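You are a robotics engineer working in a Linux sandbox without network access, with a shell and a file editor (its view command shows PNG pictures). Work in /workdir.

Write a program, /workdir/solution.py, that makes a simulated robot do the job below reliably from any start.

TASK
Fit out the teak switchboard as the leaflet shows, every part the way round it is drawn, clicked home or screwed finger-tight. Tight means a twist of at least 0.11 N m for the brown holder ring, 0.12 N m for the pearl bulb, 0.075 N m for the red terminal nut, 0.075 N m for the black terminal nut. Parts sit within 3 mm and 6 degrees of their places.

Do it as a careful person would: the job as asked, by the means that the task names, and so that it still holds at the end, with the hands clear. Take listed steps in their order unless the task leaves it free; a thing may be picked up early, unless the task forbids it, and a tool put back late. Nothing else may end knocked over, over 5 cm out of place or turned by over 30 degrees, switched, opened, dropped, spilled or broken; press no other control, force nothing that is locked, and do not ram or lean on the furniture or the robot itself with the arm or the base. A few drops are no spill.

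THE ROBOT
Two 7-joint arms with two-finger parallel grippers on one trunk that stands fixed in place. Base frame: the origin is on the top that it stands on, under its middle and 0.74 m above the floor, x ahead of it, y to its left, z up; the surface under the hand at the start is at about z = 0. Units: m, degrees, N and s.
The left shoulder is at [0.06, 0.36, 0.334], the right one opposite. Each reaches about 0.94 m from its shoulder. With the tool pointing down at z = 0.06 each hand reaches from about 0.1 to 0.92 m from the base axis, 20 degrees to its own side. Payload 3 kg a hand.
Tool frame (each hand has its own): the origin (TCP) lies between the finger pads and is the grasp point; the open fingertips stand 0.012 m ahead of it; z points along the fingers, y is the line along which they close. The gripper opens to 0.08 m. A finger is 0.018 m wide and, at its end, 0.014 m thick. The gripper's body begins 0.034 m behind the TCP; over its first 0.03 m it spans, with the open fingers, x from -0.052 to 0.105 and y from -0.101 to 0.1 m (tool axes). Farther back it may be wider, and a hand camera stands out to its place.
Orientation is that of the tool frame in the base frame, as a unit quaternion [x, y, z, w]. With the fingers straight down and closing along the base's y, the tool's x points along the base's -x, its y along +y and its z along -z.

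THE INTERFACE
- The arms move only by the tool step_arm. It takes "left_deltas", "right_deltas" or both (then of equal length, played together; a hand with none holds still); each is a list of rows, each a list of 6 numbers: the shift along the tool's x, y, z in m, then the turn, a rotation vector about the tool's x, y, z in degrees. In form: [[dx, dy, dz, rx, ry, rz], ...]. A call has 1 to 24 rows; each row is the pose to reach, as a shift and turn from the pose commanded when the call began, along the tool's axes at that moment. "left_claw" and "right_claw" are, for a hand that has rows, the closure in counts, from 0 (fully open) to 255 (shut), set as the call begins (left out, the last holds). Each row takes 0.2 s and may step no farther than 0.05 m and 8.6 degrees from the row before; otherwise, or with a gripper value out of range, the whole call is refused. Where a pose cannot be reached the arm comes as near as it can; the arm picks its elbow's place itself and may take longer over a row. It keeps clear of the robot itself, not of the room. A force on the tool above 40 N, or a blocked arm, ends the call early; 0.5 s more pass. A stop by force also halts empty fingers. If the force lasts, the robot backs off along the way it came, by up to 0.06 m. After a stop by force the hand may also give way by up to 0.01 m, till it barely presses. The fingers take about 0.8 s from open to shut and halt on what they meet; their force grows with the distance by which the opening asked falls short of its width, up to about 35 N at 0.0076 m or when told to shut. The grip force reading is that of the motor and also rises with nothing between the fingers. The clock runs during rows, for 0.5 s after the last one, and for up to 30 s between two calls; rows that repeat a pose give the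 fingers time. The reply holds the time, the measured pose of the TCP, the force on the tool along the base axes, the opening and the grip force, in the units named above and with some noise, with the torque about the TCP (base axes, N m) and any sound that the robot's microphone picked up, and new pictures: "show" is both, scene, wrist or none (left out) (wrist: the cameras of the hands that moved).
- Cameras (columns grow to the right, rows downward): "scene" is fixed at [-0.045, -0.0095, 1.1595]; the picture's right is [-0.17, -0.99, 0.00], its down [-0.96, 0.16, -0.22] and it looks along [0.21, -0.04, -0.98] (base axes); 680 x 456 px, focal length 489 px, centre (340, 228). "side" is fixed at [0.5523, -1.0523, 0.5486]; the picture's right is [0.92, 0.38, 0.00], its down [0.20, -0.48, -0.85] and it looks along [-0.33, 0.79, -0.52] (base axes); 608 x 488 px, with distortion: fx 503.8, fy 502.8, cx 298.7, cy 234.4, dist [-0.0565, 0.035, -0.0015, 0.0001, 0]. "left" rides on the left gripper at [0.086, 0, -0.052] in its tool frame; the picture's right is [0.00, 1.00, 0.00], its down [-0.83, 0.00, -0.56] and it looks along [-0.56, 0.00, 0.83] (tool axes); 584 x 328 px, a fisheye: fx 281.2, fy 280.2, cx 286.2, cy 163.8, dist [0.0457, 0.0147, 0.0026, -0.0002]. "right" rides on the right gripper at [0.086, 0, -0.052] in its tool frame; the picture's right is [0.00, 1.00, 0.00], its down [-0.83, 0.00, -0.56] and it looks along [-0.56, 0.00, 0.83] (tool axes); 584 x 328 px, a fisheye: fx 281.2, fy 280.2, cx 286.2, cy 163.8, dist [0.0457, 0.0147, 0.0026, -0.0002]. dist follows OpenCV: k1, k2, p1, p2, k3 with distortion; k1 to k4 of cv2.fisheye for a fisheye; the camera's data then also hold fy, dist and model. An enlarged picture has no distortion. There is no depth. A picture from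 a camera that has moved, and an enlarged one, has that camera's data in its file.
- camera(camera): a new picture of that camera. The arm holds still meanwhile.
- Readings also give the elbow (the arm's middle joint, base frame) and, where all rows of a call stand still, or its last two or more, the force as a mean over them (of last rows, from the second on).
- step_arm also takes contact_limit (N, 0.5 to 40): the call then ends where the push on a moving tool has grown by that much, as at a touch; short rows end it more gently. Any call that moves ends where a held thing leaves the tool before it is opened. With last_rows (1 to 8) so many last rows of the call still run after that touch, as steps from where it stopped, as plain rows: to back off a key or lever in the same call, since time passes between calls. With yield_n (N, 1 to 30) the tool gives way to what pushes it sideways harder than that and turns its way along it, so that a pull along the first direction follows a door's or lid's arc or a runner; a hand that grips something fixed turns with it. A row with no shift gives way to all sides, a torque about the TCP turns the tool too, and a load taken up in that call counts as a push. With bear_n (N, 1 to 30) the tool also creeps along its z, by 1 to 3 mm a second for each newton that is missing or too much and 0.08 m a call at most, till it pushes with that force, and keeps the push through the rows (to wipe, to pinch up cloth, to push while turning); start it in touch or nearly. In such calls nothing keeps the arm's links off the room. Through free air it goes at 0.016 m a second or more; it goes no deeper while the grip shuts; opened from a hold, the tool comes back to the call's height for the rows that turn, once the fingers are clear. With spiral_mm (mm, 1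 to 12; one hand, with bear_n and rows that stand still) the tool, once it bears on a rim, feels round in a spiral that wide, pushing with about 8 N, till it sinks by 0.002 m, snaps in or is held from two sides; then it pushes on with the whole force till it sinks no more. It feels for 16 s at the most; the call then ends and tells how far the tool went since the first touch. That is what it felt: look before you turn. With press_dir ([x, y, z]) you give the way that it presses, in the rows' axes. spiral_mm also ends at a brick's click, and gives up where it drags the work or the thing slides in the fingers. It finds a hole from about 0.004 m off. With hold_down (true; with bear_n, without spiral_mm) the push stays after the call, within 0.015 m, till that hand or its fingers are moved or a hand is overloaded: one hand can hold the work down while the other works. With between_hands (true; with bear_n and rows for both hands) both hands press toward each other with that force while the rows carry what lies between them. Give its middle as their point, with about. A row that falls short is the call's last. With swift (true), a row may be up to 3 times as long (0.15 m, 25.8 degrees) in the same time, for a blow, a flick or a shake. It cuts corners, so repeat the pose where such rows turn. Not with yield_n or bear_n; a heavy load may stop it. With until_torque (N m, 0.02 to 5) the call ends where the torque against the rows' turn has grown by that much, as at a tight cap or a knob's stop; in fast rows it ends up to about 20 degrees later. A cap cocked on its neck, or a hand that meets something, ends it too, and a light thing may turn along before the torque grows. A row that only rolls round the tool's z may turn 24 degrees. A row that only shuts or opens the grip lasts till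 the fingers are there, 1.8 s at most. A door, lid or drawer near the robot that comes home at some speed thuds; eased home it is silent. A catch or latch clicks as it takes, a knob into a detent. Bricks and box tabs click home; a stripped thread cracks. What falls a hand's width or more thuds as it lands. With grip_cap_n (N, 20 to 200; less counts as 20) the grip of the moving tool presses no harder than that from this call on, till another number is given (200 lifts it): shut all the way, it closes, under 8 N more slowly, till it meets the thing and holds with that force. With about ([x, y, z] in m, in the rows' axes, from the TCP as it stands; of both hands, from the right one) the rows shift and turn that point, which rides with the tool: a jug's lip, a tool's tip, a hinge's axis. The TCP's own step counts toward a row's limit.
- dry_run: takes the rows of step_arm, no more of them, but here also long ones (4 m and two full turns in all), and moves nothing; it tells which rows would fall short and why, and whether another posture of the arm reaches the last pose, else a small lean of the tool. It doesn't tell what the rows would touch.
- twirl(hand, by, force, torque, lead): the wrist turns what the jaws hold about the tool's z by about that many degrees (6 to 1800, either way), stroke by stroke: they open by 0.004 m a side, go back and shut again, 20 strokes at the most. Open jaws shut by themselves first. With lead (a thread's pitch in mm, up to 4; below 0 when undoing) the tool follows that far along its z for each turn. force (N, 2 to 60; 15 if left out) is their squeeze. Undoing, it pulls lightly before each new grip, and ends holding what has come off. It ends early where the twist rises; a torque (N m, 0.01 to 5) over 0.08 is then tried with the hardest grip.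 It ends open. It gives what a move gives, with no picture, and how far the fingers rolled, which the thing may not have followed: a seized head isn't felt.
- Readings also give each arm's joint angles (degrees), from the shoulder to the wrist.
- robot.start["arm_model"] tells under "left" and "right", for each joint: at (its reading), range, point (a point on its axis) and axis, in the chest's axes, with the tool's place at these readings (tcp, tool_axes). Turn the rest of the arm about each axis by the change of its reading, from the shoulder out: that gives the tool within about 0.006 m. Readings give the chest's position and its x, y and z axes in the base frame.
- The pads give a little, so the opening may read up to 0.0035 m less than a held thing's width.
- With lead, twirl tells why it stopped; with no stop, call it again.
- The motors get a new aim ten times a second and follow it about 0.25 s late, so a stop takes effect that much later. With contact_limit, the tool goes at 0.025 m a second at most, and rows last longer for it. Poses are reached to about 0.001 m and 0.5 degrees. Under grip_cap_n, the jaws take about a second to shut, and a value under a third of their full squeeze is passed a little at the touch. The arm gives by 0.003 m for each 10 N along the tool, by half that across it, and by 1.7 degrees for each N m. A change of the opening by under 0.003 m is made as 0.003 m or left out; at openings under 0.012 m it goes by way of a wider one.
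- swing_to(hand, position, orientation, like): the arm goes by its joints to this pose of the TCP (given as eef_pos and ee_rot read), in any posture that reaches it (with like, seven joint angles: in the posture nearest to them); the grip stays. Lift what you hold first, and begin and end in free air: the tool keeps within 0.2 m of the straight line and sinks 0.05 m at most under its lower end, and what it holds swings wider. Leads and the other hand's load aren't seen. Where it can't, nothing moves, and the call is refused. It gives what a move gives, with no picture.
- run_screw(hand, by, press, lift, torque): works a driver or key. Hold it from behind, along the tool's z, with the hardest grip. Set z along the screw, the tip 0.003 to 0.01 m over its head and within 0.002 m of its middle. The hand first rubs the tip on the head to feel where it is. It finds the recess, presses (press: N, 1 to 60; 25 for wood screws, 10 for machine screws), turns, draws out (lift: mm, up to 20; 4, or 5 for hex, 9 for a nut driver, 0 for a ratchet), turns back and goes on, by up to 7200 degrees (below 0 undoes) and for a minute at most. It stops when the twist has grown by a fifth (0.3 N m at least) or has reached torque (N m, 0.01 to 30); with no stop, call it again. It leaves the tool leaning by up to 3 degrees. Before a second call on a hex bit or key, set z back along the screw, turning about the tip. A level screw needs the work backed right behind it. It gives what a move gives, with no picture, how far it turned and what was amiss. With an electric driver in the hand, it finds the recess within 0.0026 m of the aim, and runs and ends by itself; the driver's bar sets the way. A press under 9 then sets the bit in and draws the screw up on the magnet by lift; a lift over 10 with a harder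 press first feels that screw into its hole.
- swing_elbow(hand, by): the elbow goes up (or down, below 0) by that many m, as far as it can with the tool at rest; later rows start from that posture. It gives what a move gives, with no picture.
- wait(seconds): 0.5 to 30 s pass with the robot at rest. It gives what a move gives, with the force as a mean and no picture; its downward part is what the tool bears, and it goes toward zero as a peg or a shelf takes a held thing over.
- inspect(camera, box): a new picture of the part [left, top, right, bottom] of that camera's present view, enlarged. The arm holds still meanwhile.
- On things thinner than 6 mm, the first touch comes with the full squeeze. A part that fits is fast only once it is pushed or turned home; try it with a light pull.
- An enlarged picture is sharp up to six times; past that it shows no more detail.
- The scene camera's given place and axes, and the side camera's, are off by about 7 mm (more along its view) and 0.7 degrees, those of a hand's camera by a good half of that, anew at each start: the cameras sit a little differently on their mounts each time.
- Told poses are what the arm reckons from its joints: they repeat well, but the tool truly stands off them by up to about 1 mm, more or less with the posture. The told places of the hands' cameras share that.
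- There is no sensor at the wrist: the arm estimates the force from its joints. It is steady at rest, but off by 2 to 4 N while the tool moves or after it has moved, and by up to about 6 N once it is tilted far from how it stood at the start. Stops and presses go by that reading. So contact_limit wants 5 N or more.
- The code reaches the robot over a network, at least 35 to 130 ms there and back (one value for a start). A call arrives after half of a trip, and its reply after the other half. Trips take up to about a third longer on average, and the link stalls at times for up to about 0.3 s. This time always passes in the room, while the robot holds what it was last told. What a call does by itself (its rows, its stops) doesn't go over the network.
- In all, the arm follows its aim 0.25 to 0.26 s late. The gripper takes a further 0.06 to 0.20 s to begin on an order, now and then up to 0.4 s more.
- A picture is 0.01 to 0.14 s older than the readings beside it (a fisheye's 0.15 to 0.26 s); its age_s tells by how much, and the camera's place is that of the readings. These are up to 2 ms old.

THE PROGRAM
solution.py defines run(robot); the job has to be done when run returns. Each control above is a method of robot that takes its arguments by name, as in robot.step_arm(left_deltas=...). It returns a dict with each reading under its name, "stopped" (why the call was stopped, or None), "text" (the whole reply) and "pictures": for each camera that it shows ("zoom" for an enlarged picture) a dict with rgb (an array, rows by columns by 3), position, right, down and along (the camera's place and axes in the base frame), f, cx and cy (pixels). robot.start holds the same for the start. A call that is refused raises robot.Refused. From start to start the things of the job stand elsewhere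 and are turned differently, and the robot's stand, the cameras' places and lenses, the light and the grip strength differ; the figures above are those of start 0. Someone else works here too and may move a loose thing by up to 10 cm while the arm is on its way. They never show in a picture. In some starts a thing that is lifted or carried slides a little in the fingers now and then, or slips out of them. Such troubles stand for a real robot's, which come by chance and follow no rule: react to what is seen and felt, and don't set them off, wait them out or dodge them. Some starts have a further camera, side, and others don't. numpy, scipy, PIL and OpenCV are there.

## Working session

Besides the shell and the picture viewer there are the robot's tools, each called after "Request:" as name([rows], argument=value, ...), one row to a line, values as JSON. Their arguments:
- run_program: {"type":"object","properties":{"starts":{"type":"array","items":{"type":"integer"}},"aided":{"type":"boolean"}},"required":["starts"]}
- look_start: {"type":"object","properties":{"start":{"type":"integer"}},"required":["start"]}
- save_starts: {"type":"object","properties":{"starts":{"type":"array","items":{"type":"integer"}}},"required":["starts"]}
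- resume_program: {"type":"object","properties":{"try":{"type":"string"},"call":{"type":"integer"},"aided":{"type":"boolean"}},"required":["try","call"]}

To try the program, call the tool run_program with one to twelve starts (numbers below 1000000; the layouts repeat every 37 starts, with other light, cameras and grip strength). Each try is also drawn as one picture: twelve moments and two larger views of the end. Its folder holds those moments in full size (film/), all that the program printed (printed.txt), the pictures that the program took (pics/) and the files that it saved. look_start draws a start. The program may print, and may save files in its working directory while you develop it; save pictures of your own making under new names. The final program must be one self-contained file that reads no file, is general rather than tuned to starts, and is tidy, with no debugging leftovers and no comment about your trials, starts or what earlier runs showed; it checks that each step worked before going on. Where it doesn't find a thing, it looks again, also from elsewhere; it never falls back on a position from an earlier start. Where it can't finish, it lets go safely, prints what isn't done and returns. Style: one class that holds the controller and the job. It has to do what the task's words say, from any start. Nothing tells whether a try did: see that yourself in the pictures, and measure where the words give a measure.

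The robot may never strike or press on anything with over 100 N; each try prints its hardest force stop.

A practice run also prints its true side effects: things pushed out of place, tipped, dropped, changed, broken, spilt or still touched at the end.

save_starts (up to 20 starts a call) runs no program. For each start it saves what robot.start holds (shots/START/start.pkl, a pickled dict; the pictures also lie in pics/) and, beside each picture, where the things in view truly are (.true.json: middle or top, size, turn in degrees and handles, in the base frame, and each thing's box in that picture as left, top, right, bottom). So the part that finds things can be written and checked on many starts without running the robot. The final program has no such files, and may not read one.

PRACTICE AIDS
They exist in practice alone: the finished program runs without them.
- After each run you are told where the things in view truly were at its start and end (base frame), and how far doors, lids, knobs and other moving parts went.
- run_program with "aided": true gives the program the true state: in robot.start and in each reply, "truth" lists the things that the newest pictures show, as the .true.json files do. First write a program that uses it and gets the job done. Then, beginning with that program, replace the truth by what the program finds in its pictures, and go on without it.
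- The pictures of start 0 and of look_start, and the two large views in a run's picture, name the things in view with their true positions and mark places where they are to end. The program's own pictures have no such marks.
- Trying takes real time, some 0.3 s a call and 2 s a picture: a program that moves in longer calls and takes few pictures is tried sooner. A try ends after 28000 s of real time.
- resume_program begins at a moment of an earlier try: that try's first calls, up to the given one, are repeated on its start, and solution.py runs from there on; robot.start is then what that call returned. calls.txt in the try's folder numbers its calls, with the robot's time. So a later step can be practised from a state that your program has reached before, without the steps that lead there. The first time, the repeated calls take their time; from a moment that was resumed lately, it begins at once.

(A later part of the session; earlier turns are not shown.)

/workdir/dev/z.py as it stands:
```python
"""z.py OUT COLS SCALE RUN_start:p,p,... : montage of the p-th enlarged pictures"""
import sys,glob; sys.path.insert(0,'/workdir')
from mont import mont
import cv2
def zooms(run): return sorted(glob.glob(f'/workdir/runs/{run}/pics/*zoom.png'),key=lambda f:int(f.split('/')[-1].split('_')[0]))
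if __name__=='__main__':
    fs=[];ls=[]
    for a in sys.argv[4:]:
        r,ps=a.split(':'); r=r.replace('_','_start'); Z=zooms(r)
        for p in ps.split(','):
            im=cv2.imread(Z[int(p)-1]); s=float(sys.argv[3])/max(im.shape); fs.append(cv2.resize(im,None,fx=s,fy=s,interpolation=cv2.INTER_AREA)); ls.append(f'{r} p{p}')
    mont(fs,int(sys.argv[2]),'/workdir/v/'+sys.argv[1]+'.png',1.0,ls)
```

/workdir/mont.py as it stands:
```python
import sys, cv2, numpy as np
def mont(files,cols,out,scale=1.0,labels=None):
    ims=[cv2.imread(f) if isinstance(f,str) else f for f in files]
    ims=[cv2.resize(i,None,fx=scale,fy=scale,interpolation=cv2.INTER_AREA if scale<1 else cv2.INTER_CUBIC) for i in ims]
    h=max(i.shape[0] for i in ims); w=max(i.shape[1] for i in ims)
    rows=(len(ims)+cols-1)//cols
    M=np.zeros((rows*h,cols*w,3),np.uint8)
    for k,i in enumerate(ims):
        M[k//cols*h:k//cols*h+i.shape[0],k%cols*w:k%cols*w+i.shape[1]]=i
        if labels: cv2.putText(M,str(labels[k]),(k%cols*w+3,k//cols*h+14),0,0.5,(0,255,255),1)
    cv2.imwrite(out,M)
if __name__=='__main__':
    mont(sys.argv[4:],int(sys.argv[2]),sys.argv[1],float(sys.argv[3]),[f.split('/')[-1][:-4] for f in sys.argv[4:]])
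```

Request:
run_program(starts=[380,381,383,384,386,387,389,390,391,392,394,395])

```text
start 380: the program ran to its end; ended at 1280 s after 790 calls; force stops 0; side effects: none; picture: runs/024_start380/film.png
truly, at the start (base frame, m): red switch module middle [0.492, 0.167, 0.018], turned -112.0 degrees; white switch module middle [0.216, -0.085, 0.018], turned 46.0 degrees; green switch module middle [0.318, 0.117, 0.018], turned 2.0 degrees; speed regulator middle [0.134, -0.178, 0.022], turned 151.0 degrees; black regulator knob middle [0.376, -0.407, 0.008], turned 14.0 degrees; three-pin outlet module middle [0.223, -0.552, 0.017], turned -164.0 degrees; yellow plug-in tester middle [0.501, -0.428, 0.02], turned 125.0 degrees; orange pilot light middle [0.24, 0.217, 0.019], turned 53.0 degrees; blue pilot light middle [0.307, 0.052, 0.019], turned 162.0 degrees; porcelain fuse carrier middle [0.384, 0.116, 0.018], turned -45.0 degrees; porcelain fuse carrier middle [0.332, 0.221, 0.018], turned 15.0 degrees; brown holder ring middle [0.093, 0.012, 0.008], turned -20.0 degrees; pearl bulb middle [0.086, 0.154, 0.037], turned 61.0 degrees; red terminal nut middle [0.386, -0.31, 0.008], turned -141.0 degrees; black terminal nut middle [0.267, -0.379, 0.008], turned 76.0 degrees; grey test capacitor middle [0.443, 0.018, 0.025], turned -161.0 degrees
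truly, at the end (base frame, m): red switch module middle [0.29, -0.055, 0.036], turned -90.0 degrees; white switch module middle [0.29, -0.093, 0.036], turned -90.0 degrees; green switch module middle [0.29, -0.131, 0.036], turned 90.0 degrees; speed regulator middle [0.29, -0.182, 0.04], turned -90.0 degrees; black regulator knob middle [0.376, -0.407, 0.008], turned 14.0 degrees; three-pin outlet module middle [0.29, -0.248, 0.035], turned -90.0 degrees; yellow plug-in tester middle [0.501, -0.428, 0.02], turned 125.0 degrees; orange pilot light middle [0.29, 0.011, 0.037], turned 82.0 degrees; blue pilot light middle [0.29, -0.022, 0.037], turned 162.0 degrees; porcelain fuse carrier middle [0.366, -0.002, 0.06], turned -90.0 degrees; porcelain fuse carrier middle [0.366, -0.046, 0.06], turned -90.0 degrees; brown holder ring middle [0.093, 0.012, 0.008], turned -20.0 degrees; pearl bulb middle [0.086, 0.154, 0.037], turned 61.0 degrees; red terminal nut middle [0.435, 0.49, 0.007], turned -32.0 degrees; black terminal nut middle [0.267, -0.379, 0.008], turned 76.0 degrees; grey test capacitor middle [0.443, 0.018, 0.025], turned -161.0 degrees
left ['red nut', 'black nut', 'grey capacitor', 'blue capacitor', 'tester', 'knob', 'holder ring', 'bulb']

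start 381: the program ran to its end; ended at 1437 s after 627 calls; force stops 1, the hardest at 40 N; side effects: none; picture: runs/024_start381/film.png
truly, at the start (base frame, m): red switch module middle [0.232, 0.31, 0.018], turned -81.0 degrees; white switch module middle [0.182, 0.114, 0.018], turned 38.0 degrees; green switch module middle [0.645, 0.332, 0.018], turned 7.0 degrees; speed regulator middle [0.504, -0.19, 0.022], turned -53.0 degrees; black regulator knob middle [0.468, -0.29, 0.008], turned -70.0 degrees; three-pin outlet module middle [0.187, -0.235, 0.017], turned -113.0 degrees; yellow plug-in tester middle [0.336, -0.434, 0.02], turned 128.0 degrees; orange pilot light middle [0.283, 0.375, 0.019], turned -53.0 degrees; blue pilot light middle [0.557, 0.245, 0.019], turned 96.0 degrees; porcelain fuse carrier middle [0.277, 0.222, 0.018], turned -16.0 degrees; porcelain fuse carrier middle [0.239, -0.019, 0.018], turned -148.0 degrees; brown holder ring middle [0.37, 0.257, 0.008], turned 153.0 degrees; pearl bulb middle [0.442, 0.164, 0.037], turned 61.0 degrees; red terminal nut middle [0.299, -0.225, 0.008], turned 99.0 degrees; black terminal nut middle [0.534, -0.314, 0.008], turned -101.0 degrees; grey test capacitor middle [0.464, -0.349, 0.025], turned 95.0 degrees
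truly, at the end (base frame, m): red switch module middle [0.34, 0.045, 0.036], turned 90.0 degrees; white switch module middle [0.34, 0.007, 0.036], turned 90.0 degrees; green switch module middle [0.34, -0.031, 0.036], turned -90.0 degrees; speed regulator middle [0.34, -0.082, 0.04], turned -91.0 degrees; black regulator knob middle [0.34, -0.082, 0.06], turned -91.0 degrees; three-pin outlet module middle [0.34, -0.148, 0.035], turned -90.0 degrees; yellow plug-in tester middle [0.34, -0.148, 0.053], turned -90.0 degrees; orange pilot light middle [0.34, 0.111, 0.038], turned -23.0 degrees; blue pilot light middle [0.34, 0.078, 0.037], turned 80.0 degrees; porcelain fuse carrier middle [0.416, 0.054, 0.06], turned -90.0 degrees; porcelain fuse carrier middle [0.416, 0.098, 0.06], turned -90.0 degrees; brown holder ring middle [0.416, -0.018, 0.059], turned -132.0 degrees; pearl bulb middle [0.416, -0.018, 0.088], turned -39.0 degrees; red terminal nut middle [0.436, -0.082, 0.056], turned -171.0 degrees; black terminal nut middle [0.398, -0.082, 0.056], turned 19.0 degrees; grey test capacitor middle [0.416, -0.127, 0.067], turned 89.0 degrees
left []

start 383: the program ran to its end; ended at 2369 s after 1113 calls; force stops 1, the hardest at 43 N; side effects: none; picture: runs/024_start383/film.png
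truly, at the start (base frame, m): red switch module middle [0.112, 0.036, 0.018], turned 116.0 degrees; white switch module middle [0.024, 0.186, 0.018], turned 139.0 degrees; green switch module middle [0.578, -0.016, 0.018], turned -135.0 degrees; speed regulator middle [0.373, -0.557, 0.022], turned -106.0 degrees; black regulator knob middle [0.419, -0.358, 0.008], turned -149.0 degrees; three-pin outlet module middle [0.285, -0.563, 0.017], turned 86.0 degrees; yellow plug-in tester middle [0.262, -0.483, 0.02], turned 16.0 degrees; orange pilot light middle [0.237, -0.108, 0.019], turned 33.0 degrees; blue pilot light middle [0.249, 0.012, 0.019], turned 136.0 degrees; porcelain fuse carrier middle [0.104, -0.054, 0.018], turned -37.0 degrees; porcelain fuse carrier middle [0.44, -0.052, 0.018], turned 59.0 degrees; brown holder ring middle [0.484, 0.244, 0.008], turned 18.0 degrees; pearl bulb middle [0.285, 0.23, 0.037], turned -68.0 degrees; red terminal nut middle [0.455, -0.544, 0.008], turned 160.0 degrees; black terminal nut middle [0.222, -0.251, 0.008], turned 0.0 degrees; grey test capacitor middle [0.334, -0.42, 0.025], turned 82.0 degrees
truly, at the end (base frame, m): red switch module middle [0.29, -0.105, 0.039], turned 90.0 degrees; white switch module middle [0.29, -0.143, 0.036], turned -89.0 degrees; green switch module middle [0.29, -0.181, 0.036], turned -90.0 degrees; speed regulator middle [0.29, -0.232, 0.04], turned -90.0 degrees; black regulator knob middle [0.29, -0.232, 0.06], turned -90.0 degrees; three-pin outlet module middle [0.29, -0.298, 0.035], turned -90.0 degrees; yellow plug-in tester middle [0.29, -0.298, 0.053], turned -90.0 degrees; orange pilot light middle [0.29, -0.039, 0.037], turned -71.0 degrees; blue pilot light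 middle [0.29, -0.072, 0.037], turned 122.0 degrees; porcelain fuse carrier middle [0.366, -0.052, 0.06], turned -90.0 degrees; porcelain fuse carrier middle [0.366, -0.096, 0.06], turned 90.0 degrees; brown holder ring middle [0.366, -0.168, 0.059], turned 46.0 degrees; pearl bulb middle [0.366, -0.168, 0.088], turned 147.0 degrees; red terminal nut middle [0.386, -0.232, 0.056], turned 162.0 degrees; black terminal nut middle [0.348, -0.232, 0.056], turned 150.0 degrees; grey test capacitor middle [0.366, -0.278, 0.067], turned -91.0 degrees
left []

start 384: the program ran to its end; ended at 1497 s after 636 calls; force stops 0; side effects: none; picture: runs/024_start384/film.png
truly, at the start (base frame, m): red switch module middle [0.46, 0.329, 0.018], turned 80.0 degrees; white switch module middle [0.277, 0.189, 0.018], turned -25.0 degrees; green switch module middle [0.239, 0.027, 0.018], turned -41.0 degrees; speed regulator middle [0.312, -0.17, 0.022], turned 46.0 degrees; black regulator knob middle [0.135, -0.123, 0.008], turned -131.0 degrees; three-pin outlet module middle [0.211, -0.26, 0.017], turned -96.0 degrees; yellow plug-in tester middle [0.487, -0.145, 0.02], turned -174.0 degrees; orange pilot light middle [0.235, 0.252, 0.019], turned -30.0 degrees; blue pilot light middle [0.479, 0.103, 0.019], turned -51.0 degrees; porcelain fuse carrier middle [0.305, 0.481, 0.018], turned -162.0 degrees; porcelain fuse carrier middle [0.222, 0.371, 0.018], turned 69.0 degrees; brown holder ring middle [0.487, 0.192, 0.008], turned 93.0 degrees; pearl bulb middle [0.449, 0.266, 0.037], turned 168.0 degrees; red terminal nut middle [0.404, -0.183, 0.008], turned 125.0 degrees; black terminal nut middle [0.493, -0.056, 0.008], turned 31.0 degrees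; grey test capacitor middle [0.348, -0.375, 0.025], turned 150.0 degrees
truly, at the end (base frame, m): red switch module middle [0.34, 0.145, 0.036], turned 90.0 degrees; white switch module middle [0.34, 0.107, 0.036], turned -90.0 degrees; green switch module middle [0.34, 0.069, 0.036], turned -90.0 degrees; speed regulator middle [0.34, 0.018, 0.04], turned -90.0 degrees; black regulator knob middle [0.34, 0.018, 0.06], turned -88.0 degrees; three-pin outlet module middle [0.34, -0.048, 0.035], turned -90.0 degrees; yellow plug-in tester middle [0.34, -0.048, 0.053], turned -90.0 degrees; orange pilot light middle [0.34, 0.211, 0.037], turned 0.0 degrees; blue pilot light middle [0.34, 0.178, 0.037], turned 39.0 degrees; porcelain fuse carrier middle [0.416, 0.198, 0.06], turned 90.0 degrees; porcelain fuse carrier middle [0.416, 0.154, 0.06], turned 90.0 degrees; brown holder ring middle [0.416, 0.082, 0.059], turned 64.0 degrees; pearl bulb middle [0.416, 0.082, 0.088], turned 84.0 degrees; red terminal nut middle [0.436, 0.018, 0.056], turned -144.0 degrees; black terminal nut middle [0.398, 0.018, 0.056], turned -115.0 degrees; grey test capacitor middle [0.416, -0.028, 0.067], turned -89.0 degrees
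left []

start 386: the program ran to its end; ended at 1552 s after 670 calls; force stops 0; side effects: none; picture: runs/024_start386/film.png
truly, at the start (base frame, m): red switch module middle [0.586, 0.418, 0.018], turned 96.0 degrees; white switch module middle [0.187, 0.145, 0.018], turned 6.0 degrees; green switch module middle [0.282, 0.37, 0.018], turned 11.0 degrees; speed regulator middle [0.227, -0.279, 0.022], turned -110.0 degrees; black regulator knob middle [0.439, -0.113, 0.008], turned -81.0 degrees; three-pin outlet module middle [0.274, 0.164, 0.017], turned 88.0 degrees; yellow plug-in tester middle [0.449, -0.213, 0.02], turned -68.0 degrees; orange pilot light middle [0.284, 0.227, 0.019], turned -83.0 degrees; blue pilot light middle [0.52, 0.323, 0.019], turned -23.0 degrees; porcelain fuse carrier middle [0.301, 0.484, 0.018], turned -151.0 degrees; porcelain fuse carrier middle [0.472, 0.12, 0.018], turned 0.0 degrees; brown holder ring middle [0.176, 0.246, 0.008], turned -131.0 degrees; pearl bulb middle [0.392, 0.422, 0.037], turned -161.0 degrees; red terminal nut middle [0.229, -0.353, 0.008], turned 91.0 degrees; black terminal nut middle [0.216, -0.079, 0.008], turned -114.0 degrees; grey test capacitor middle [0.306, -0.356, 0.025], turned -2.0 degrees
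truly, at the end (base frame, m): red switch module middle [0.34, 0.145, 0.036], turned 90.0 degrees; white switch module middle [0.34, 0.107, 0.036], turned -90.0 degrees; green switch module middle [0.34, 0.069, 0.036], turned -90.0 degrees; speed regulator middle [0.34, 0.018, 0.04], turned -90.0 degrees; black regulator knob middle [0.34, 0.018, 0.06], turned -89.0 degrees; three-pin outlet module middle [0.34, -0.048, 0.035], turned -90.0 degrees; yellow plug-in tester middle [0.34, -0.048, 0.053], turned -90.0 degrees; orange pilot light middle [0.34, 0.211, 0.037], turned -113.0 degrees; blue pilot light middle [0.34, 0.178, 0.037], turned -69.0 degrees; porcelain fuse carrier middle [0.416, 0.154, 0.06], turned -90.0 degrees; porcelain fuse carrier middle [0.416, 0.198, 0.06], turned 90.0 degrees; brown holder ring middle [0.416, 0.082, 0.059], turned -66.0 degrees; pearl bulb middle [0.416, 0.082, 0.088], turned 54.0 degrees; red terminal nut middle [0.436, 0.018, 0.056], turned -129.0 degrees; black terminal nut middle [0.398, 0.018, 0.056], turned -24.0 degrees; grey test capacitor middle [0.416, -0.027, 0.067], turned 90.0 degrees
left []

start 387: the program ran to its end; ended at 2131 s after 1002 calls; force stops 0; side effects: none; picture: runs/024_start387/film.png
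truly, at the start (base frame, m): red switch module middle [0.262, 0.098, 0.018], turned -138.0 degrees; white switch module middle [0.544, 0.436, 0.018], turned 12.0 degrees; green switch module middle [0.476, 0.46, 0.018], turned -131.0 degrees; speed regulator middle [0.523, -0.375, 0.022], turned 123.0 degrees; black regulator knob middle [0.498, 0.023, 0.008], turned -168.0 degrees; three-pin outlet module middle [0.463, -0.296, 0.017], turned -63.0 degrees; yellow plug-in tester middle [0.245, -0.263, 0.02], turned -83.0 degrees; orange pilot light middle [0.277, 0.296, 0.019], turned -140.0 degrees; blue pilot light middle [0.471, 0.242, 0.019], turned -25.0 degrees; porcelain fuse carrier middle [0.22, -0.018, 0.018], turned -146.0 degrees; porcelain fuse carrier middle [0.399, 0.236, 0.018], turned -46.0 degrees; brown holder ring middle [0.62, 0.319, 0.008], turned -67.0 degrees; pearl bulb middle [0.239, 0.176, 0.037], turned -144.0 degrees; red terminal nut middle [0.572, -0.284, 0.008], turned -51.0 degrees; black terminal nut middle [0.167, -0.053, 0.008], turned -45.0 degrees; grey test capacitor middle [0.429, -0.387, 0.025], turned 20.0 degrees
truly, at the end (base frame, m): red switch module middle [0.34, 0.095, 0.036], turned -90.0 degrees; white switch module middle [0.34, 0.057, 0.036], turned -90.0 degrees; green switch module middle [0.34, 0.019, 0.036], turned -90.0 degrees; speed regulator middle [0.34, -0.032, 0.04], turned -90.0 degrees; black regulator knob middle [0.34, -0.032, 0.06], turned -89.0 degrees; three-pin outlet module middle [0.34, -0.098, 0.035], turned -90.0 degrees; yellow plug-in tester middle [0.34, -0.098, 0.053], turned -90.0 degrees; orange pilot light middle [0.34, 0.161, 0.037], turned -124.0 degrees; blue pilot light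 middle [0.34, 0.128, 0.037], turned -30.0 degrees; porcelain fuse carrier middle [0.416, 0.104, 0.06], turned 90.0 degrees; porcelain fuse carrier middle [0.416, 0.148, 0.06], turned 90.0 degrees; brown holder ring middle [0.416, 0.032, 0.059], turned -18.0 degrees; pearl bulb middle [0.416, 0.032, 0.088], turned 64.0 degrees; red terminal nut middle [0.436, -0.032, 0.056], turned 64.0 degrees; black terminal nut middle [0.398, -0.032, 0.056], turned 61.0 degrees; grey test capacitor middle [0.416, -0.077, 0.067], turned 90.0 degrees
left []

start 389: the program ran to its end; ended at 1337 s after 535 calls; force stops 0; side effects: none; picture: runs/024_start389/film.png
truly, at the start (base frame, m): red switch module middle [0.15, 0.227, 0.018], turned -60.0 degrees; white switch module middle [0.227, 0.3, 0.018], turned -105.0 degrees; green switch module middle [0.682, 0.338, 0.018], turned 67.0 degrees; speed regulator middle [0.444, -0.25, 0.022], turned -39.0 degrees; black regulator knob middle [0.303, -0.306, 0.008], turned 54.0 degrees; three-pin outlet module middle [0.219, -0.241, 0.017], turned 163.0 degrees; yellow plug-in tester middle [0.287, -0.133, 0.02], turned -124.0 degrees; orange pilot light middle [0.349, 0.494, 0.019], turned 139.0 degrees; blue pilot light middle [0.471, 0.101, 0.019], turned -164.0 degrees; porcelain fuse carrier middle [0.225, 0.028, 0.018], turned -146.0 degrees; porcelain fuse carrier middle [0.426, 0.495, 0.018], turned -164.0 degrees; brown holder ring middle [0.418, 0.296, 0.008], turned 4.0 degrees; pearl bulb middle [0.195, 0.104, 0.037], turned -118.0 degrees; red terminal nut middle [0.527, -0.209, 0.008], turned 45.0 degrees; black terminal nut middle [0.587, -0.26, 0.008], turned 23.0 degrees; grey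 test capacitor middle [0.466, -0.107, 0.025], turned -59.0 degrees
truly, at the end (base frame, m): red switch module middle [0.34, 0.145, 0.036], turned -90.0 degrees; white switch module middle [0.34, 0.107, 0.036], turned 90.0 degrees; green switch module middle [0.34, 0.069, 0.036], turned 90.0 degrees; speed regulator middle [0.34, 0.018, 0.04], turned -90.0 degrees; black regulator knob middle [0.34, 0.018, 0.06], turned -91.0 degrees; three-pin outlet module middle [0.34, -0.048, 0.035], turned -90.0 degrees; yellow plug-in tester middle [0.34, -0.048, 0.054], turned -90.0 degrees; orange pilot light middle [0.34, 0.211, 0.037], turned 109.0 degrees; blue pilot light middle [0.34, 0.178, 0.038], turned -74.0 degrees; porcelain fuse carrier middle [0.416, 0.154, 0.06], turned -90.0 degrees; porcelain fuse carrier middle [0.416, 0.198, 0.06], turned -90.0 degrees; brown holder ring middle [0.416, 0.082, 0.059], turned 80.0 degrees; pearl bulb middle [0.416, 0.082, 0.088], turned 128.0 degrees; red terminal nut middle [0.436, 0.018, 0.056], turned 141.0 degrees; black terminal nut middle [0.398, 0.018, 0.056], turned 158.0 degrees; grey test capacitor middle [0.416, -0.027, 0.067], turned -90.0 degrees
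left []

start 390: the program ran to its end; ended at 2004 s after 928 calls; force stops 1, the hardest at 40 N; side effects: none; picture: runs/024_start390/film.png
truly, at the start (base frame, m): red switch module middle [0.288, 0.294, 0.018], turned 29.0 degrees; white switch module middle [0.254, 0.15, 0.018], turned 164.0 degrees; green switch module middle [0.152, -0.145, 0.018], turned -140.0 degrees; speed regulator middle [0.462, -0.203, 0.022], turned -14.0 degrees; black regulator knob middle [0.427, -0.364, 0.008], turned 171.0 degrees; three-pin outlet module middle [0.072, -0.136, 0.017], turned 55.0 degrees; yellow plug-in tester middle [0.264, -0.348, 0.02], turned 19.0 degrees; orange pilot light middle [0.456, 0.098, 0.019], turned 154.0 degrees; blue pilot light middle [0.088, 0.111, 0.019], turned -25.0 degrees; porcelain fuse carrier middle [0.331, 0.126, 0.018], turned -25.0 degrees; porcelain fuse carrier middle [0.157, 0.083, 0.018], turned 178.0 degrees; brown holder ring middle [0.454, -0.061, 0.008], turned 69.0 degrees; pearl bulb middle [0.413, 0.161, 0.037], turned 114.0 degrees; red terminal nut middle [0.289, -0.475, 0.008], turned -15.0 degrees; black terminal nut middle [0.342, -0.283, 0.008], turned -11.0 degrees; grey test capacitor middle [0.466, -0.279, 0.025], turned -180.0 degrees
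truly, at the end (base frame, m): red switch module middle [0.29, -0.005, 0.036], turned -90.0 degrees; white switch module middle [0.29, -0.043, 0.036], turned 90.0 degrees; green switch module middle [0.29, -0.081, 0.036], turned -90.0 degrees; speed regulator middle [0.29, -0.132, 0.04], turned -91.0 degrees; black regulator knob middle [0.29, -0.132, 0.06], turned -90.0 degrees; three-pin outlet module middle [0.29, -0.198, 0.035], turned -90.0 degrees; yellow plug-in tester middle [0.29, -0.198, 0.053], turned -90.0 degrees; orange pilot light middle [0.29, 0.061, 0.037], turned -56.0 degrees; blue pilot light middle [0.29, 0.028, 0.037], turned 158.0 degrees; porcelain fuse carrier middle [0.366, 0.048, 0.06], turned -90.0 degrees; porcelain fuse carrier middle [0.366, 0.004, 0.06], turned 90.0 degrees; brown holder ring middle [0.366, -0.068, 0.059], turned -111.0 degrees; pearl bulb middle [0.366, -0.068, 0.088], turned 14.0 degrees; red terminal nut middle [0.386, -0.132, 0.056], turned 60.0 degrees; black terminal nut middle [0.348, -0.132, 0.056], turned 21.0 degrees; grey test capacitor middle [0.366, -0.177, 0.067], turned -91.0 degrees
left []

start 391: the program ran to its end; ended at 2088 s after 1064 calls; force stops 0; side effects: none; picture: runs/024_start391/film.png
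truly, at the start (base frame, m): red switch module middle [0.291, 0.495, 0.018], turned -22.0 degrees; white switch module middle [0.198, 0.126, 0.018], turned 52.0 degrees; green switch module middle [0.504, 0.186, 0.018], turned -104.0 degrees; speed regulator middle [0.488, -0.267, 0.022], turned 42.0 degrees; black regulator knob middle [0.339, -0.155, 0.008], turned 38.0 degrees; three-pin outlet module middle [0.496, -0.177, 0.017], turned 112.0 degrees; yellow plug-in tester middle [0.52, 0.067, 0.02], turned 90.0 degrees; orange pilot light middle [0.381, 0.31, 0.019], turned -23.0 degrees; blue pilot light middle [0.241, 0.357, 0.019], turned -102.0 degrees; porcelain fuse carrier middle [0.321, 0.354, 0.018], turned -107.0 degrees; porcelain fuse carrier middle [0.277, 0.012, 0.018], turned -28.0 degrees; brown holder ring middle [0.468, 0.296, 0.008], turned -94.0 degrees; pearl bulb middle [0.563, 0.419, 0.037], turned 162.0 degrees; red terminal nut middle [0.133, -0.111, 0.008], turned 46.0 degrees; black terminal nut middle [0.202, -0.173, 0.008], turned 4.0 degrees; grey test capacitor middle [0.336, -0.399, 0.025], turned -79.0 degrees
truly, at the end (base frame, m): red switch module middle [0.34, 0.145, 0.036], turned -89.0 degrees; white switch module middle [0.34, 0.107, 0.036], turned 90.0 degrees; green switch module middle [0.34, 0.069, 0.036], turned 90.0 degrees; speed regulator middle [0.34, 0.018, 0.04], turned -90.0 degrees; black regulator knob middle [0.34, 0.018, 0.06], turned -90.0 degrees; three-pin outlet module middle [0.34, -0.048, 0.035], turned -90.0 degrees; yellow plug-in tester middle [0.34, -0.048, 0.053], turned -90.0 degrees; orange pilot light middle [0.34, 0.211, 0.037], turned -23.0 degrees; blue pilot light middle [0.34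, 0.178, 0.037], turned -169.0 degrees; porcelain fuse carrier middle [0.416, 0.198, 0.06], turned -90.0 degrees; porcelain fuse carrier middle [0.416, 0.154, 0.06], turned 90.0 degrees; brown holder ring middle [0.416, 0.082, 0.059], turned 42.0 degrees; pearl bulb middle [0.416, 0.082, 0.088], turned 33.0 degrees; red terminal nut middle [0.436, 0.018, 0.056], turned -36.0 degrees; black terminal nut middle [0.398, 0.018, 0.056], turned 96.0 degrees; grey test capacitor middle [0.416, -0.028, 0.067], turned -90.0 degrees
left []

start 392: the program ran to its end; ended at 1461 s after 619 calls; force stops 0; side effects: none; picture: runs/024_start392/film.png
truly, at the start (base frame, m): red switch module middle [0.27, 0.401, 0.018], turned -47.0 degrees; white switch module middle [0.255, 0.557, 0.018], turned -50.0 degrees; green switch module middle [0.212, 0.262, 0.018], turned 153.0 degrees; speed regulator middle [0.31, -0.06, 0.022], turned 140.0 degrees; black regulator knob middle [0.528, 0.056, 0.008], turned 47.0 degrees; three-pin outlet module middle [0.44, -0.053, 0.017], turned -63.0 degrees; yellow plug-in tester middle [0.275, -0.193, 0.02], turned 108.0 degrees; orange pilot light middle [0.511, 0.312, 0.019], turned -61.0 degrees; blue pilot light middle [0.529, 0.141, 0.019], turned -100.0 degrees; porcelain fuse carrier middle [0.543, 0.463, 0.018], turned -148.0 degrees; porcelain fuse carrier middle [0.18, 0.436, 0.018], turned -62.0 degrees; brown holder ring middle [0.448, 0.415, 0.008], turned -169.0 degrees; pearl bulb middle [0.346, 0.636, 0.037], turned -99.0 degrees; red terminal nut middle [0.515, -0.193, 0.008], turned 164.0 degrees; black terminal nut middle [0.339, -0.003, 0.008], turned 26.0 degrees; grey test capacitor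 middle [0.144, 0.039, 0.025], turned 72.0 degrees
truly, at the end (base frame, m): red switch module middle [0.34, 0.245, 0.036], turned -90.0 degrees; white switch module middle [0.34, 0.207, 0.036], turned 90.0 degrees; green switch module middle [0.34, 0.169, 0.036], turned 90.0 degrees; speed regulator middle [0.34, 0.118, 0.04], turned -90.0 degrees; black regulator knob middle [0.34, 0.118, 0.06], turned -91.0 degrees; three-pin outlet module middle [0.34, 0.052, 0.035], turned -90.0 degrees; yellow plug-in tester middle [0.34, 0.052, 0.053], turned -90.0 degrees; orange pilot light middle [0.34, 0.311, 0.037], turned -167.0 degrees; blue pilot light middle [0.34, 0.278, 0.037], turned -25.0 degrees; porcelain fuse carrier middle [0.416, 0.254, 0.06], turned -90.0 degrees; porcelain fuse carrier middle [0.416, 0.298, 0.06], turned -90.0 degrees; brown holder ring middle [0.416, 0.182, 0.059], turned -77.0 degrees; pearl bulb middle [0.416, 0.182, 0.088], turned 178.0 degrees; red terminal nut middle [0.436, 0.118, 0.056], turned -115.0 degrees; black terminal nut middle [0.398, 0.118, 0.056], turned 116.0 degrees; grey test capacitor middle [0.416, 0.072, 0.067], turned 90.0 degrees
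left []

start 394: the program ran to its end; ended at 1627 s after 665 calls; force stops 4, the hardest at 68 N; side effects: none; picture: runs/024_start394/film.png
truly, at the start (base frame, m): red switch module middle [0.121, -0.043, 0.018], turned 69.0 degrees; white switch module middle [0.091, 0.163, 0.018], turned -67.0 degrees; green switch module middle [0.101, 0.051, 0.018], turned -123.0 degrees; speed regulator middle [0.144, -0.136, 0.022], turned -126.0 degrees; black regulator knob middle [0.417, -0.404, 0.008], turned 44.0 degrees; three-pin outlet module middle [0.248, -0.467, 0.017], turned 5.0 degrees; yellow plug-in tester middle [0.227, -0.329, 0.02], turned -80.0 degrees; orange pilot light middle [0.46, 0.172, 0.019], turned -18.0 degrees; blue pilot light middle [0.301, 0.255, 0.019], turned -150.0 degrees; porcelain fuse carrier middle [0.228, 0.295, 0.018], turned 162.0 degrees; porcelain fuse carrier middle [0.396, 0.122, 0.018], turned -55.0 degrees; brown holder ring middle [0.171, 0.058, 0.008], turned 10.0 degrees; pearl bulb middle [0.335, 0.339, 0.037], turned -16.0 degrees; red terminal nut middle [0.165, -0.205, 0.008], turned 143.0 degrees; black terminal nut middle [0.517, -0.473, 0.008], turned 57.0 degrees; grey test capacitor middle [0.461, -0.152, 0.025], turned -114.0 degrees
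truly, at the end (base frame, m): red switch module middle [0.29, -0.005, 0.036], turned -90.0 degrees; white switch module middle [0.29, -0.043, 0.036], turned -90.0 degrees; green switch module middle [0.29, -0.081, 0.036], turned -90.0 degrees; speed regulator middle [0.29, -0.132, 0.04], turned -90.0 degrees; black regulator knob middle [0.29, -0.132, 0.06], turned -90.0 degrees; three-pin outlet module middle [0.29, -0.198, 0.035], turned -90.0 degrees; yellow plug-in tester middle [0.29, -0.198, 0.054], turned -90.0 degrees; orange pilot light middle [0.29, 0.061, 0.037], turned 12.0 degrees; blue pilot light middle [0.29, 0.028, 0.037], turned -165.0 degrees; porcelain fuse carrier middle [0.366, 0.048, 0.06], turned 90.0 degrees; porcelain fuse carrier middle [0.366, 0.004, 0.06], turned 90.0 degrees; brown holder ring middle [0.366, -0.068, 0.059], turned 146.0 degrees; pearl bulb middle [0.366, -0.068, 0.088], turned -85.0 degrees; red terminal nut middle [0.386, -0.132, 0.056], turned -113.0 degrees; black terminal nut middle [0.348, -0.132, 0.056], turned -172.0 degrees; grey test capacitor middle [0.366, -0.177, 0.067], turned -90.0 degrees
left []

start 395: the program ran to its end; ended at 1338 s after 556 calls; force stops 0; side effects: none; picture: runs/024_start395/film.png
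truly, at the start (base frame, m): red switch module middle [0.301, 0.286, 0.018], turned -149.0 degrees; white switch module middle [0.426, 0.538, 0.018], turned 52.0 degrees; green switch module middle [0.128, 0.227, 0.018], turned -17.0 degrees; speed regulator middle [0.44, -0.165, 0.022], turned -163.0 degrees; black regulator knob middle [0.452, -0.276, 0.008], turned -129.0 degrees; three-pin outlet module middle [0.321, -0.305, 0.017], turned -78.0 degrees; yellow plug-in tester middle [0.319, -0.202, 0.02], turned 105.0 degrees; orange pilot light middle [0.351, 0.335, 0.019], turned 170.0 degrees; blue pilot light middle [0.172, 0.156, 0.019], turned -13.0 degrees; porcelain fuse carrier middle [0.267, 0.087, 0.018], turned -161.0 degrees; porcelain fuse carrier middle [0.479, 0.292, 0.018], turned -5.0 degrees; brown holder ring middle [0.292, 0.437, 0.008], turned -6.0 degrees; pearl bulb middle [0.48, 0.134, 0.037], turned 139.0 degrees; red terminal nut middle [0.601, -0.186, 0.008], turned 163.0 degrees; black terminal nut middle [0.241, -0.122, 0.008], turned 64.0 degrees; grey test capacitor middle [0.31, -0.153, 0.025], turned -176.0 degrees
truly, at the end (base frame, m): red switch module middle [0.34, 0.145, 0.036], turned 90.0 degrees; white switch module middle [0.34, 0.107, 0.036], turned -90.0 degrees; green switch module middle [0.34, 0.069, 0.036], turned -90.0 degrees; speed regulator middle [0.34, 0.018, 0.04], turned -90.0 degrees; black regulator knob middle [0.34, 0.018, 0.06], turned -88.0 degrees; three-pin outlet module middle [0.34, -0.048, 0.035], turned -90.0 degrees; yellow plug-in tester middle [0.34, -0.048, 0.053], turned -90.0 degrees; orange pilot light middle [0.34, 0.211, 0.037], turned -160.0 degrees; blue pilot light middle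 [0.34, 0.178, 0.037], turned -58.0 degrees; porcelain fuse carrier middle [0.416, 0.154, 0.06], turned 90.0 degrees; porcelain fuse carrier middle [0.416, 0.198, 0.06], turned -90.0 degrees; brown holder ring middle [0.416, 0.082, 0.059], turned -33.0 degrees; pearl bulb middle [0.416, 0.082, 0.088], turned 144.0 degrees; red terminal nut middle [0.436, 0.018, 0.056], turned -78.0 degrees; black terminal nut middle [0.398, 0.018, 0.056], turned -128.0 degrees; grey test capacitor middle [0.416, -0.027, 0.067], turned 90.0 degrees
left []
```

```bash
cd /workdir; for d in runs/024_*; do echo $d snaps $(grep -o "heard:[^']*" $d/log.txt | grep -o "snap\|click" | wc -l) pops $(grep -o "heard:[^']*" $d/log.txt | grep -c pop) tight $(grep -c "torque asked" $d/log.txt) review $(tail -19 $d/log.txt | grep "rest" | awk '{print $NF}' | tr '\n' ' '); done; python dev/sum.py 024 | grep -v "real \|tester: no click" | cut -c1-170
```

```text
runs/024_start380 snaps 9 pops 0 tight 0 review 0.62 0.64 0.51 0.92 0.71 0.88 0.6
runs/024_start381 snaps 13 pops 0 tight 4 review 0.77 0.44 0.76 0.6 0.82 0.63 0.61 0.73 0.77 0.68 0.66 0.7 0.75 0.66 0.88 0.65 0.68
runs/024_start383 snaps 14 pops 1 tight 4 review 0.84 0.78
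runs/024_start384 snaps 13 pops 0 tight 4 review 0.8 0.43 0.75 0.71 0.9 0.53 0.37 0.58 0.84 0.79 0.73 0.75 0.71 0.64 0.9 0.78 0.83
runs/024_start386 snaps 13 pops 0 tight 4 review 0.82 0.66 0.78 0.78 0.94 0.33 0.61 0.81 0.83 0.83 0.79 0.74 0.75 0.72 0.91 0.73 0.85
runs/024_start387 snaps 13 pops 0 tight 4 review 0.81 0.42 0.85 0.72 0.86 0.57 0.43 0.71 0.77 0.65 0.68 0.75 0.44 0.62 0.87 0.66 0.76
runs/024_start389 snaps 13 pops 0 tight 4 review 0.8 0.54 0.76 0.73 0.92 0.78 0.69 0.85 0.68 0.69 0.78 0.81 0.71 0.7 0.88 0.77 0.7
runs/024_start390 snaps 13 pops 0 tight 4 review 0.39 0.37 0.67 0.49 0.79 0.6 0.36 0.78 0.83 0.63 0.54 0.68 0.63 0.68 0.88 0.65 0.57
runs/024_start391 snaps 13 pops 0 tight 4 review 0.79 0.47 0.81 0.74 0.9 0.43 0.61 0.8 0.83 0.76 0.75 0.7 0.71 0.66 0.87 0.7 0.78
runs/024_start392 snaps 13 pops 0 tight 4 review 0.8 0.55 0.8 0.56 0.81 0.62 0.6 0.82 0.45 0.77 0.7 0.75 0.86 0.77 0.93 0.78 0.74
runs/024_start394 snaps 15 pops 2 tight 4 review 0.75 0.54 0.76 0.78 0.88 0.69 0.66 0.81 0.8 0.84 0.78 0.79 0.82 0.7 0.92 0.75 0.89
runs/024_start395 snaps 13 pops 0 tight 4 review 0.77 0.53 0.8 0.57 0.54 0.58 0.39 0.75 0.82 0.68 0.71 0.69 0.74 0.73 0.95 0.6 0.67
== 024_start380
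  127/p25 white switch: NONE s tester
  185/p39 regulator: Setback: the left hand did not get through: it fell short.
  194/p40 regulator: NONE s tester
  321/p64 fuse carrier: held [0.2 0.1 5.6] 0.5 0.82
  331/p66 orange pilot light: NONE s tester
  391/p81 red nut: heard: thud'
  391/p81 red nut: Setback: the red nut slipped out of the fingers.
  514/p108 red nut: NONE blue capacitor
  526/p111 red nut: no click
  538/p113 red nut: Setback: the red nut does not find its thread.
  542/p114 red nut: NONE blue capacitor
  600/p123 red nut: heard: thud'
  600/p123 red nut: Setback: the red nut slipped out of the fingers.
  660/p139 red nut: NONE red nut
  782/p171 red nut: Stopped: the red nut is nowhere to be seen.
  782/p171 red nut: Not fitted: red nut, black nut, grey capacitor, blue capacitor, tester, knob, holder ring, bulb.
== 024_start381
  338/p61 blue pilot light: FORCE
  391/p71 grey capacitor: Setback: the grey capacitor is not where it seemed to be.
== 024_start383
  169/p37 white switch: Setback: the white switch slipped out of the fingers.
  262/p56 white switch: FORCE (plain)
  326/p70 green switch: held [ 3.6 -0.3  0.9] -1.2 0.65
  331/p71 green switch: let go off [0.6 0.9 3.2]
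  346/p73 regulator: Setback: the regulator is not where it seemed to be.
  430/p93 regulator: held [ 0.4 -0.5  4.5] -0.6 0.96
  489/p103 outlet: NONE holder ring
  575/p120 fuse carrier: held [-0.4 -1.   4.4] 2.1 0.86
  595/p122 orange pilot light: NONE holder ring
  680/p137 black nut: board [-0.1 -1.8] 0.72
  693/p138 grey capacitor: NONE holder ring
  693/p138 grey capacitor: Setback: the grey capacitor is not where it seemed to be.
  753/p155 grey capacitor: NONE grey capacitor
  1057/p212 knob: heard: snap, pop'
  1059/p212 knob: no click
  1070/p215 holder ring: held [-0.4 -0.4  5.6] -0.4 0.96
== 024_start384
== 024_start386
== 024_start387
  123/p28 red switch: held [-0.6  0.3  7.7] 0.1 0.88
  128/p29 red switch: let go off [ 0.   1.3 -2.6]
  186/p38 regulator: NONE fuse carrier
  197/p40 regulator: Setback: the regulator slipped out of the fingers.
  352/p73 outlet: Setback: the right hand did not get through: stopped in row 4 (right hand): the held thing left the tool; the commanded pose is no
  352/p73 outlet: Setback: the outlet slipped out of the fingers.
  437/p92 outlet: Setback: the right hand did not get through: stopped in row 24 (right hand): the held thing left the tool; the commanded pose is n
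  437/p92 outlet: Setback: the outlet slipped out of the fingers.
  568/p119 fuse carrier: Setback: the fuse carrier slipped out of the fingers.
  737/p158 red nut: NONE round rest
== 024_start389
== 024_start390
  117/p24 red switch: board [-0.2  2.3] 0.8
  134/p28 white switch: board [-0.4  2.1] 0.92
  187/p37 outlet: NONE red nut
  197/p40 outlet: held [-0.4  0.5  3. ] -0.2 0.97
  205/p42 outlet: NONE red nut
  258/p53 fuse carrier: board [-0.5  2.1] 0.87
  265/p54 orange pilot light: NONE red nut
  275/p57 orange pilot light: board [-1.4  1.6] 0.95
  282/p58 blue pilot light: NONE red nut
  312/p66 blue pilot light: no click
  315/p66 blue pilot light: held [-0.1 -0.9 -3.3] 2.3 0.6
  318/p67 blue pilot light: board [-0.   2.2] 0.74
  320/p67 blue pilot light: no click
  322/p67 blue pilot light: held [-0.6 -0.4 -0.1] -0.1 0.51
  328/p68 blue pilot light: no click
  330/p68 blue pilot light: let go off [0.7 1.4 2.7]
  335/p68 blue pilot light: FORCE
  336/p68 blue pilot light: no click
  341/p68 blue pilot light: Setback: the blue pilot light does not click home.
  362/p71 blue pilot light: held [-0.1 -0.1 -0.2] -0.3 0.41
  367/p72 blue pilot light: no click
  369/p72 blue pilot light: let go off [ 0.   3.2 -0.5]
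  374/p72 blue pilot light: no click
  380/p72 blue pilot light: Setback: the blue pilot light does not click home.
  401/p75 blue pilot light: held [-0.9 -0.2 -0.2] -0.2 0.45
  404/p76 blue pilot light: board [-0.6  2.1] 0.91
  406/p76 blue pilot light: no click
  419/p76 blue pilot light: Setback: the blue pilot light does not click home.
  440/p79 blue pilot light: held [ 2.8 -0.5 -1.3] -8.4 0.53
  443/p80 blue pilot light: Setback: the blue pilot light has shifted in the fingers.
  443/p80 blue pilot light: held [ 0.7 -0.4  0.1] -0.1 0.26
  455/p83 blue pilot light: Setback: the blue pilot light has moved.
  455/p83 blue pilot light: Setback: the blue pilot light is not where it seemed to be.
  609/p119 red nut: no click
  735/p142 tester: NONE holder ring
  763/p146 knob: NONE holder ring
== 024_start391
  179/p35 green switch: Setback: the green switch is not where it seemed to be.
  261/p55 green switch: held [0.5 1.3 6.3] -1.0 0.75
  312/p69 regulator: held [0.1 1.2 4. ] -0.4 0.95
  372/p81 fuse carrier: held [0.1 0.4 0. ] 0.0 0.58
  470/p103 red nut: heard: thud'
  470/p103 red nut: Setback: the red nut slipped out of the fingers.
  737/p171 red nut: held [ 2.2 -0.4  3.5] -0.6 1.0
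  861/p197 tester: Setback: the tester slipped out of the fingers.
== 024_start392
  294/p60 fuse carrier: NONE red nut
  365/p76 blue pilot light: board [0.6 1.6] 0.65
  384/p80 red nut: no click
== 024_start394
  168/p32 white switch: Setback: the right hand has no free way.
  256/p51 regulator: no click
  593/p110 knob: FORCE
  595/p110 knob: heard: pop'
  595/p110 knob: let go off [ 0.6  0.2 -2.7]
  599/p110 knob: FORCE (plain)
  600/p110 knob: FORCE
  601/p110 knob: no click
== 024_start395
```

```bash
cd /workdir; echo == 383; sed -n '/PICK red switch/,/PICK green switch/p' runs/024_start383/log.txt | grep -v "  rest \|measured" | cut -c1-230; sed -n '/PICK knob/,/PICK holder/p' runs/024_start383/log.txt | grep -v "  rest \|measured" | cut -c1-230;  tail -22 runs/024_start383/log.txt | cut -c1-400; echo == 394;  sed -n '/PICK knob/,/PICK holder/p' runs/024_start394/log.txt | grep -v "  rest \|measured" | cut -c1-230
```

```text
== 383
[94 p20 144s] PICK red switch right move 3.0 cpu 27
[104 p23 179s]   took right 23.7 lean 27 [  37   19   36  143   13   39 -143]
   held [-0.8  0.1  0. ] 0.0 0.94
[108 p25 182s]   load 
[110 p25 188s]   let go [454.3  45.3   0. ] off [-0.  -0.6  0.1] [  25   45   20   98   -9   65 -160]
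[112 p25 191s] PICK red switch left fit 0.8 cpu 28
[132 p28 231s]   took left 43.7 lean 0 [ 37  20   1 136  -1  23 -20]
   held [-1.5 -0.9 -0.4] 0.1 0.94
[135 p29 234s]   load 
   board [ 0.1 -1.2] 0.84
[137 p29 240s]    step_arm bear it sank and bears again, or is held from two sides ['heard: snap']  [ 290.1 -104.    55.3] 43.7
[137 p29 240s]   let go [ 289.4 -105.1   17.8] off [-0.2 -0.3 -0.1] [ 51  25  11 132 -12  22 -17]
[139 p29 244s] PICK white switch left move 5.5 cpu 29
[149 p32 258s]   took left 43.3 lean 36 [ 55   5  27 171  35  37   7]
   held [-0.6 -1.1  0.4] -0.1 0.94
[154 p34 265s]   load 
[156 p34 271s]    step_arm  the force on the tool changed by as much as was asked []  [530.  118.3  17.9] 43.7
[156 p34 271s]   let go [529.3 120.4   0. ] off [-0.3 -0.6  0.3] [ 33  39   2 111 -36  57 -27]
[158 p34 274s] PICK white switch left fit 0.4 cpu 30
[167 p37 285s]   took left 43.7 lean 0 [ 14  23  12 131 -11  25 -55]
[169 p37 288s]    step_arm  the held thing left the tool []  [ 290.1 -143.7  134.9] 0.0
Setback: the white switch slipped out of the fingers.
[229 p53 359s] hunt 61s white switch:0.67@[ 286 -136   52]/87
[229 p53 359s] PICK white switch left move 9.0 cpu 95
[262 p56 458s]    step_arm  the force on the tool passed its limit at 43 N (the readings are from after the stop) []  [ 289.5 -118.2   62.6] 44.0
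   held [ 0.1  0.2 -0.4] -0.2 0.87
[267 p58 466s]   load 
[269 p58 471s]    step_arm  the force on the tool changed by as much as was asked []  [456.2  47.3  35.3] 44.0
[269 p58 471s]   let go [454.3  45.3   0. ] off [-0.6  0.4  2. ] [  18   54   30   87  -15   79 -156]
[271 p58 474s] PICK white switch left fit 0.9 cpu 100
[293 p61 516s]   took left 43.7 lean 0 [  35   20    2  136   -2   22 -110]
   held [-0.1 -1.   0.8] -0.3 0.92
[296 p62 520s]   load 
   board [-0.4 -1. ] 0.84
[298 p62 526s]    step_arm bear it sank and bears again, or is held from two sides ['heard: snap']  [ 289.9 -142.9   56.5] 43.7
[298 p62 526s]   let go [ 289.  -143.    17.8] off [-0.2 -0.3 -0.1] [ 63  28   1 125  -1  25 -23]
[300 p62 529s] PICK green switch left move 2.8 cpu 101
[1005 p203 2024s] PICK knob right move 3.5 cpu 169
   ink -149 0.35
[1023 p206 2060s]   took right 22.9 lean 18 [   3   12   -5  153   36   28 -155]
   held [ 0.6  0.  -0.2] -0.5 0.94
[1027 p208 2066s]   load 
[1029 p208 2071s]   let go [454.3  45.3   0. ] off [0.1 0.5 0.7] [ 27  36  18 127  24   6 -72]
[1031 p208 2074s] PICK knob left fit 0.9 cpu 171
   ink -37 0.34
[1052 p211 2113s]   took left 21.5 lean 0 [  30   24    7  134   -8   21 -105]
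   held [ 0.1 -0.5 -0.1] -0.2 0.98
[1055 p212 2119s]   load 
   board [-1.2 -1. ] 0.56
[1057 p212 2127s]    step_arm bear it sank and bears again, or is held from two sides ['heard: snap, pop']  [ 289.8 -231.3   68.9] 21.5
[1058 p212 2130s]    step_arm bear  ['heard: snap']  [ 290.  -231.9   67.3] 21.8
[1059 p212 2133s]    step_arm bear  []  [ 290.  -231.8   67.2] 21.8
[1059 p212 2133s]   let go [ 288.4 -232.    51.8] off [ 1.4 -0.4 -0. ] [ 69  36  -1 107   1  35  45]
[1061 p212 2137s] PICK holder ring left fit 0.3 cpu 172
   rest [ 0.2 -0.3] 0 0.95
[1067 p215 2144s]   measured 
[1070 p215 2150s]   took left 47.0 lean 0 [ 24  18  -7 147   9  14 -51]
   held [-0.4 -0.4  5.6] -0.4 0.96
[1073 p216 2154s]   load 
   board [ 0.3 -1.2] 0.83
[1075 p216 2158s]    step_arm  the force on the tool changed by as much as was asked []  [ 366.1 -168.    77.5] 46.6
[1078 p216 2239s]    twirl  the twist at the wrist rose to the torque asked for [] 1087.0 [ 365.7 -167.5   63. ] 71.4
[1079 p216 2241s] PICK bulb right fit 1.4 cpu 173
   rest [ 1.2 -0.4] 0 0.84
[1094 p218 2273s]   measured 
   rest [-0.3  0.2] 0 0.78
[1097 p219 2275s]   measured 
[1100 p219 2282s]   took right 42.5 lean 0 [ 56  34  12 108 -11  38 -43]
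   held [-0.4  0.5  0.4] -0.1 0.84
[1103 p220 2286s]   load 
   board [0.  0.2] 0.78
[1105 p220 2290s]    step_arm  the force on the tool changed by as much as was asked []  [ 366.4 -168.6  122. ] 42.5
[1106 p220 2295s]    step_arm bear it sank and bears again, or is held from two sides []  [ 365.9 -168.1  114.2] 42.5
[1107 p220 2360s]    twirl  the twist at the wrist rose to the torque asked for [] 892.0 [ 366.3 -167.9  104.7] 65.5
WATCHDOG
real 3901 cpu 174 MB 235
== 394
[567 p106 1297s] PICK knob right fit 2.6 cpu 55
   ink 44 0.54
[587 p109 1336s]   took right 21.6 lean 0 [  -3   11   -2  161    4    7 -121]
   held [ 1.   0.1 -0.1] -0.2 0.97
[591 p110 1344s]   load 
   board [-0.4  0.3] 0.85
[593 p110 1356s]    step_arm bear the force on the tool passed its limit at 43 N (the readings are from after the stop) ['heard: pop']  [ 289.8 -132.5   66.3] 21.6
[594 p110 1357s]    step_arm bear the force on the tool passed its limit at 41 N (the readings are from after the stop) ['heard: snap, snap']  [ 290.  -132.6   63.2] 21.6
[595 p110 1360s]    step_arm bear  ['heard: pop']  [ 290.5 -132.1   64.5] 21.6
[595 p110 1360s]   let go [ 289.1 -132.    51.8] off [ 0.6  0.2 -2.7] [ -6   7  42 166 -34   9  90]
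[599 p110 1366s]    step_arm  the force on the tool passed its limit at 68 N (the readings are from after the stop) ['heard: snap']  [ 289.9 -130.    80.4] 0.5
[600 p110 1367s]    step_arm bear the force on the tool passed its limit at 56 N (the readings are from after the stop) []  [ 290.4 -129.2   80.6] 0.0
[601 p110 1370s]    step_arm bear  []  [ 290.4 -129.3   80.6] 0.0
[602 p110 1372s] PICK holder ring right fit 1.2 cpu 55
```

```bash
cd /workdir; sed -n 588,604p runs/024_start394/calls.txt | tr '\n' ';'; sed -n 256,266p runs/024_start383/calls.txt | tr '\n' ';'; python dev/z.py a 3 430 024_383:55,56,62,70,221 024_394:110
```

```text
588 1336.1 s dry_run;589 1342.3 s step_arm;590 1344.3 s step_arm;591 1344.4 s inspect;592 1346.3 s step_arm;593 1356.0 s step_arm;594 1357.2 s step_arm;595 1359.8 s step_arm;596 1361.7 s step_arm;597 1363.3 s step_arm;598 1364.5 s step_arm;599 1366.3 s step_arm;600 1367.1 s step_arm;601 1369.7 s step_arm;602 1371.8 s step_arm;603 1372.0 s dry_run;604 1376.0 s step_arm;256 447.5 s dry_run;257 450.2 s step_arm;258 451.8 s step_arm;259 451.9 s inspect;260 455.2 s step_arm;261 456.7 s step_arm;262 458.0 s step_arm;263 460.0 s step_arm;264 460.4 s dry_run;265 465.8 s step_arm;266 465.9 s inspect;
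```

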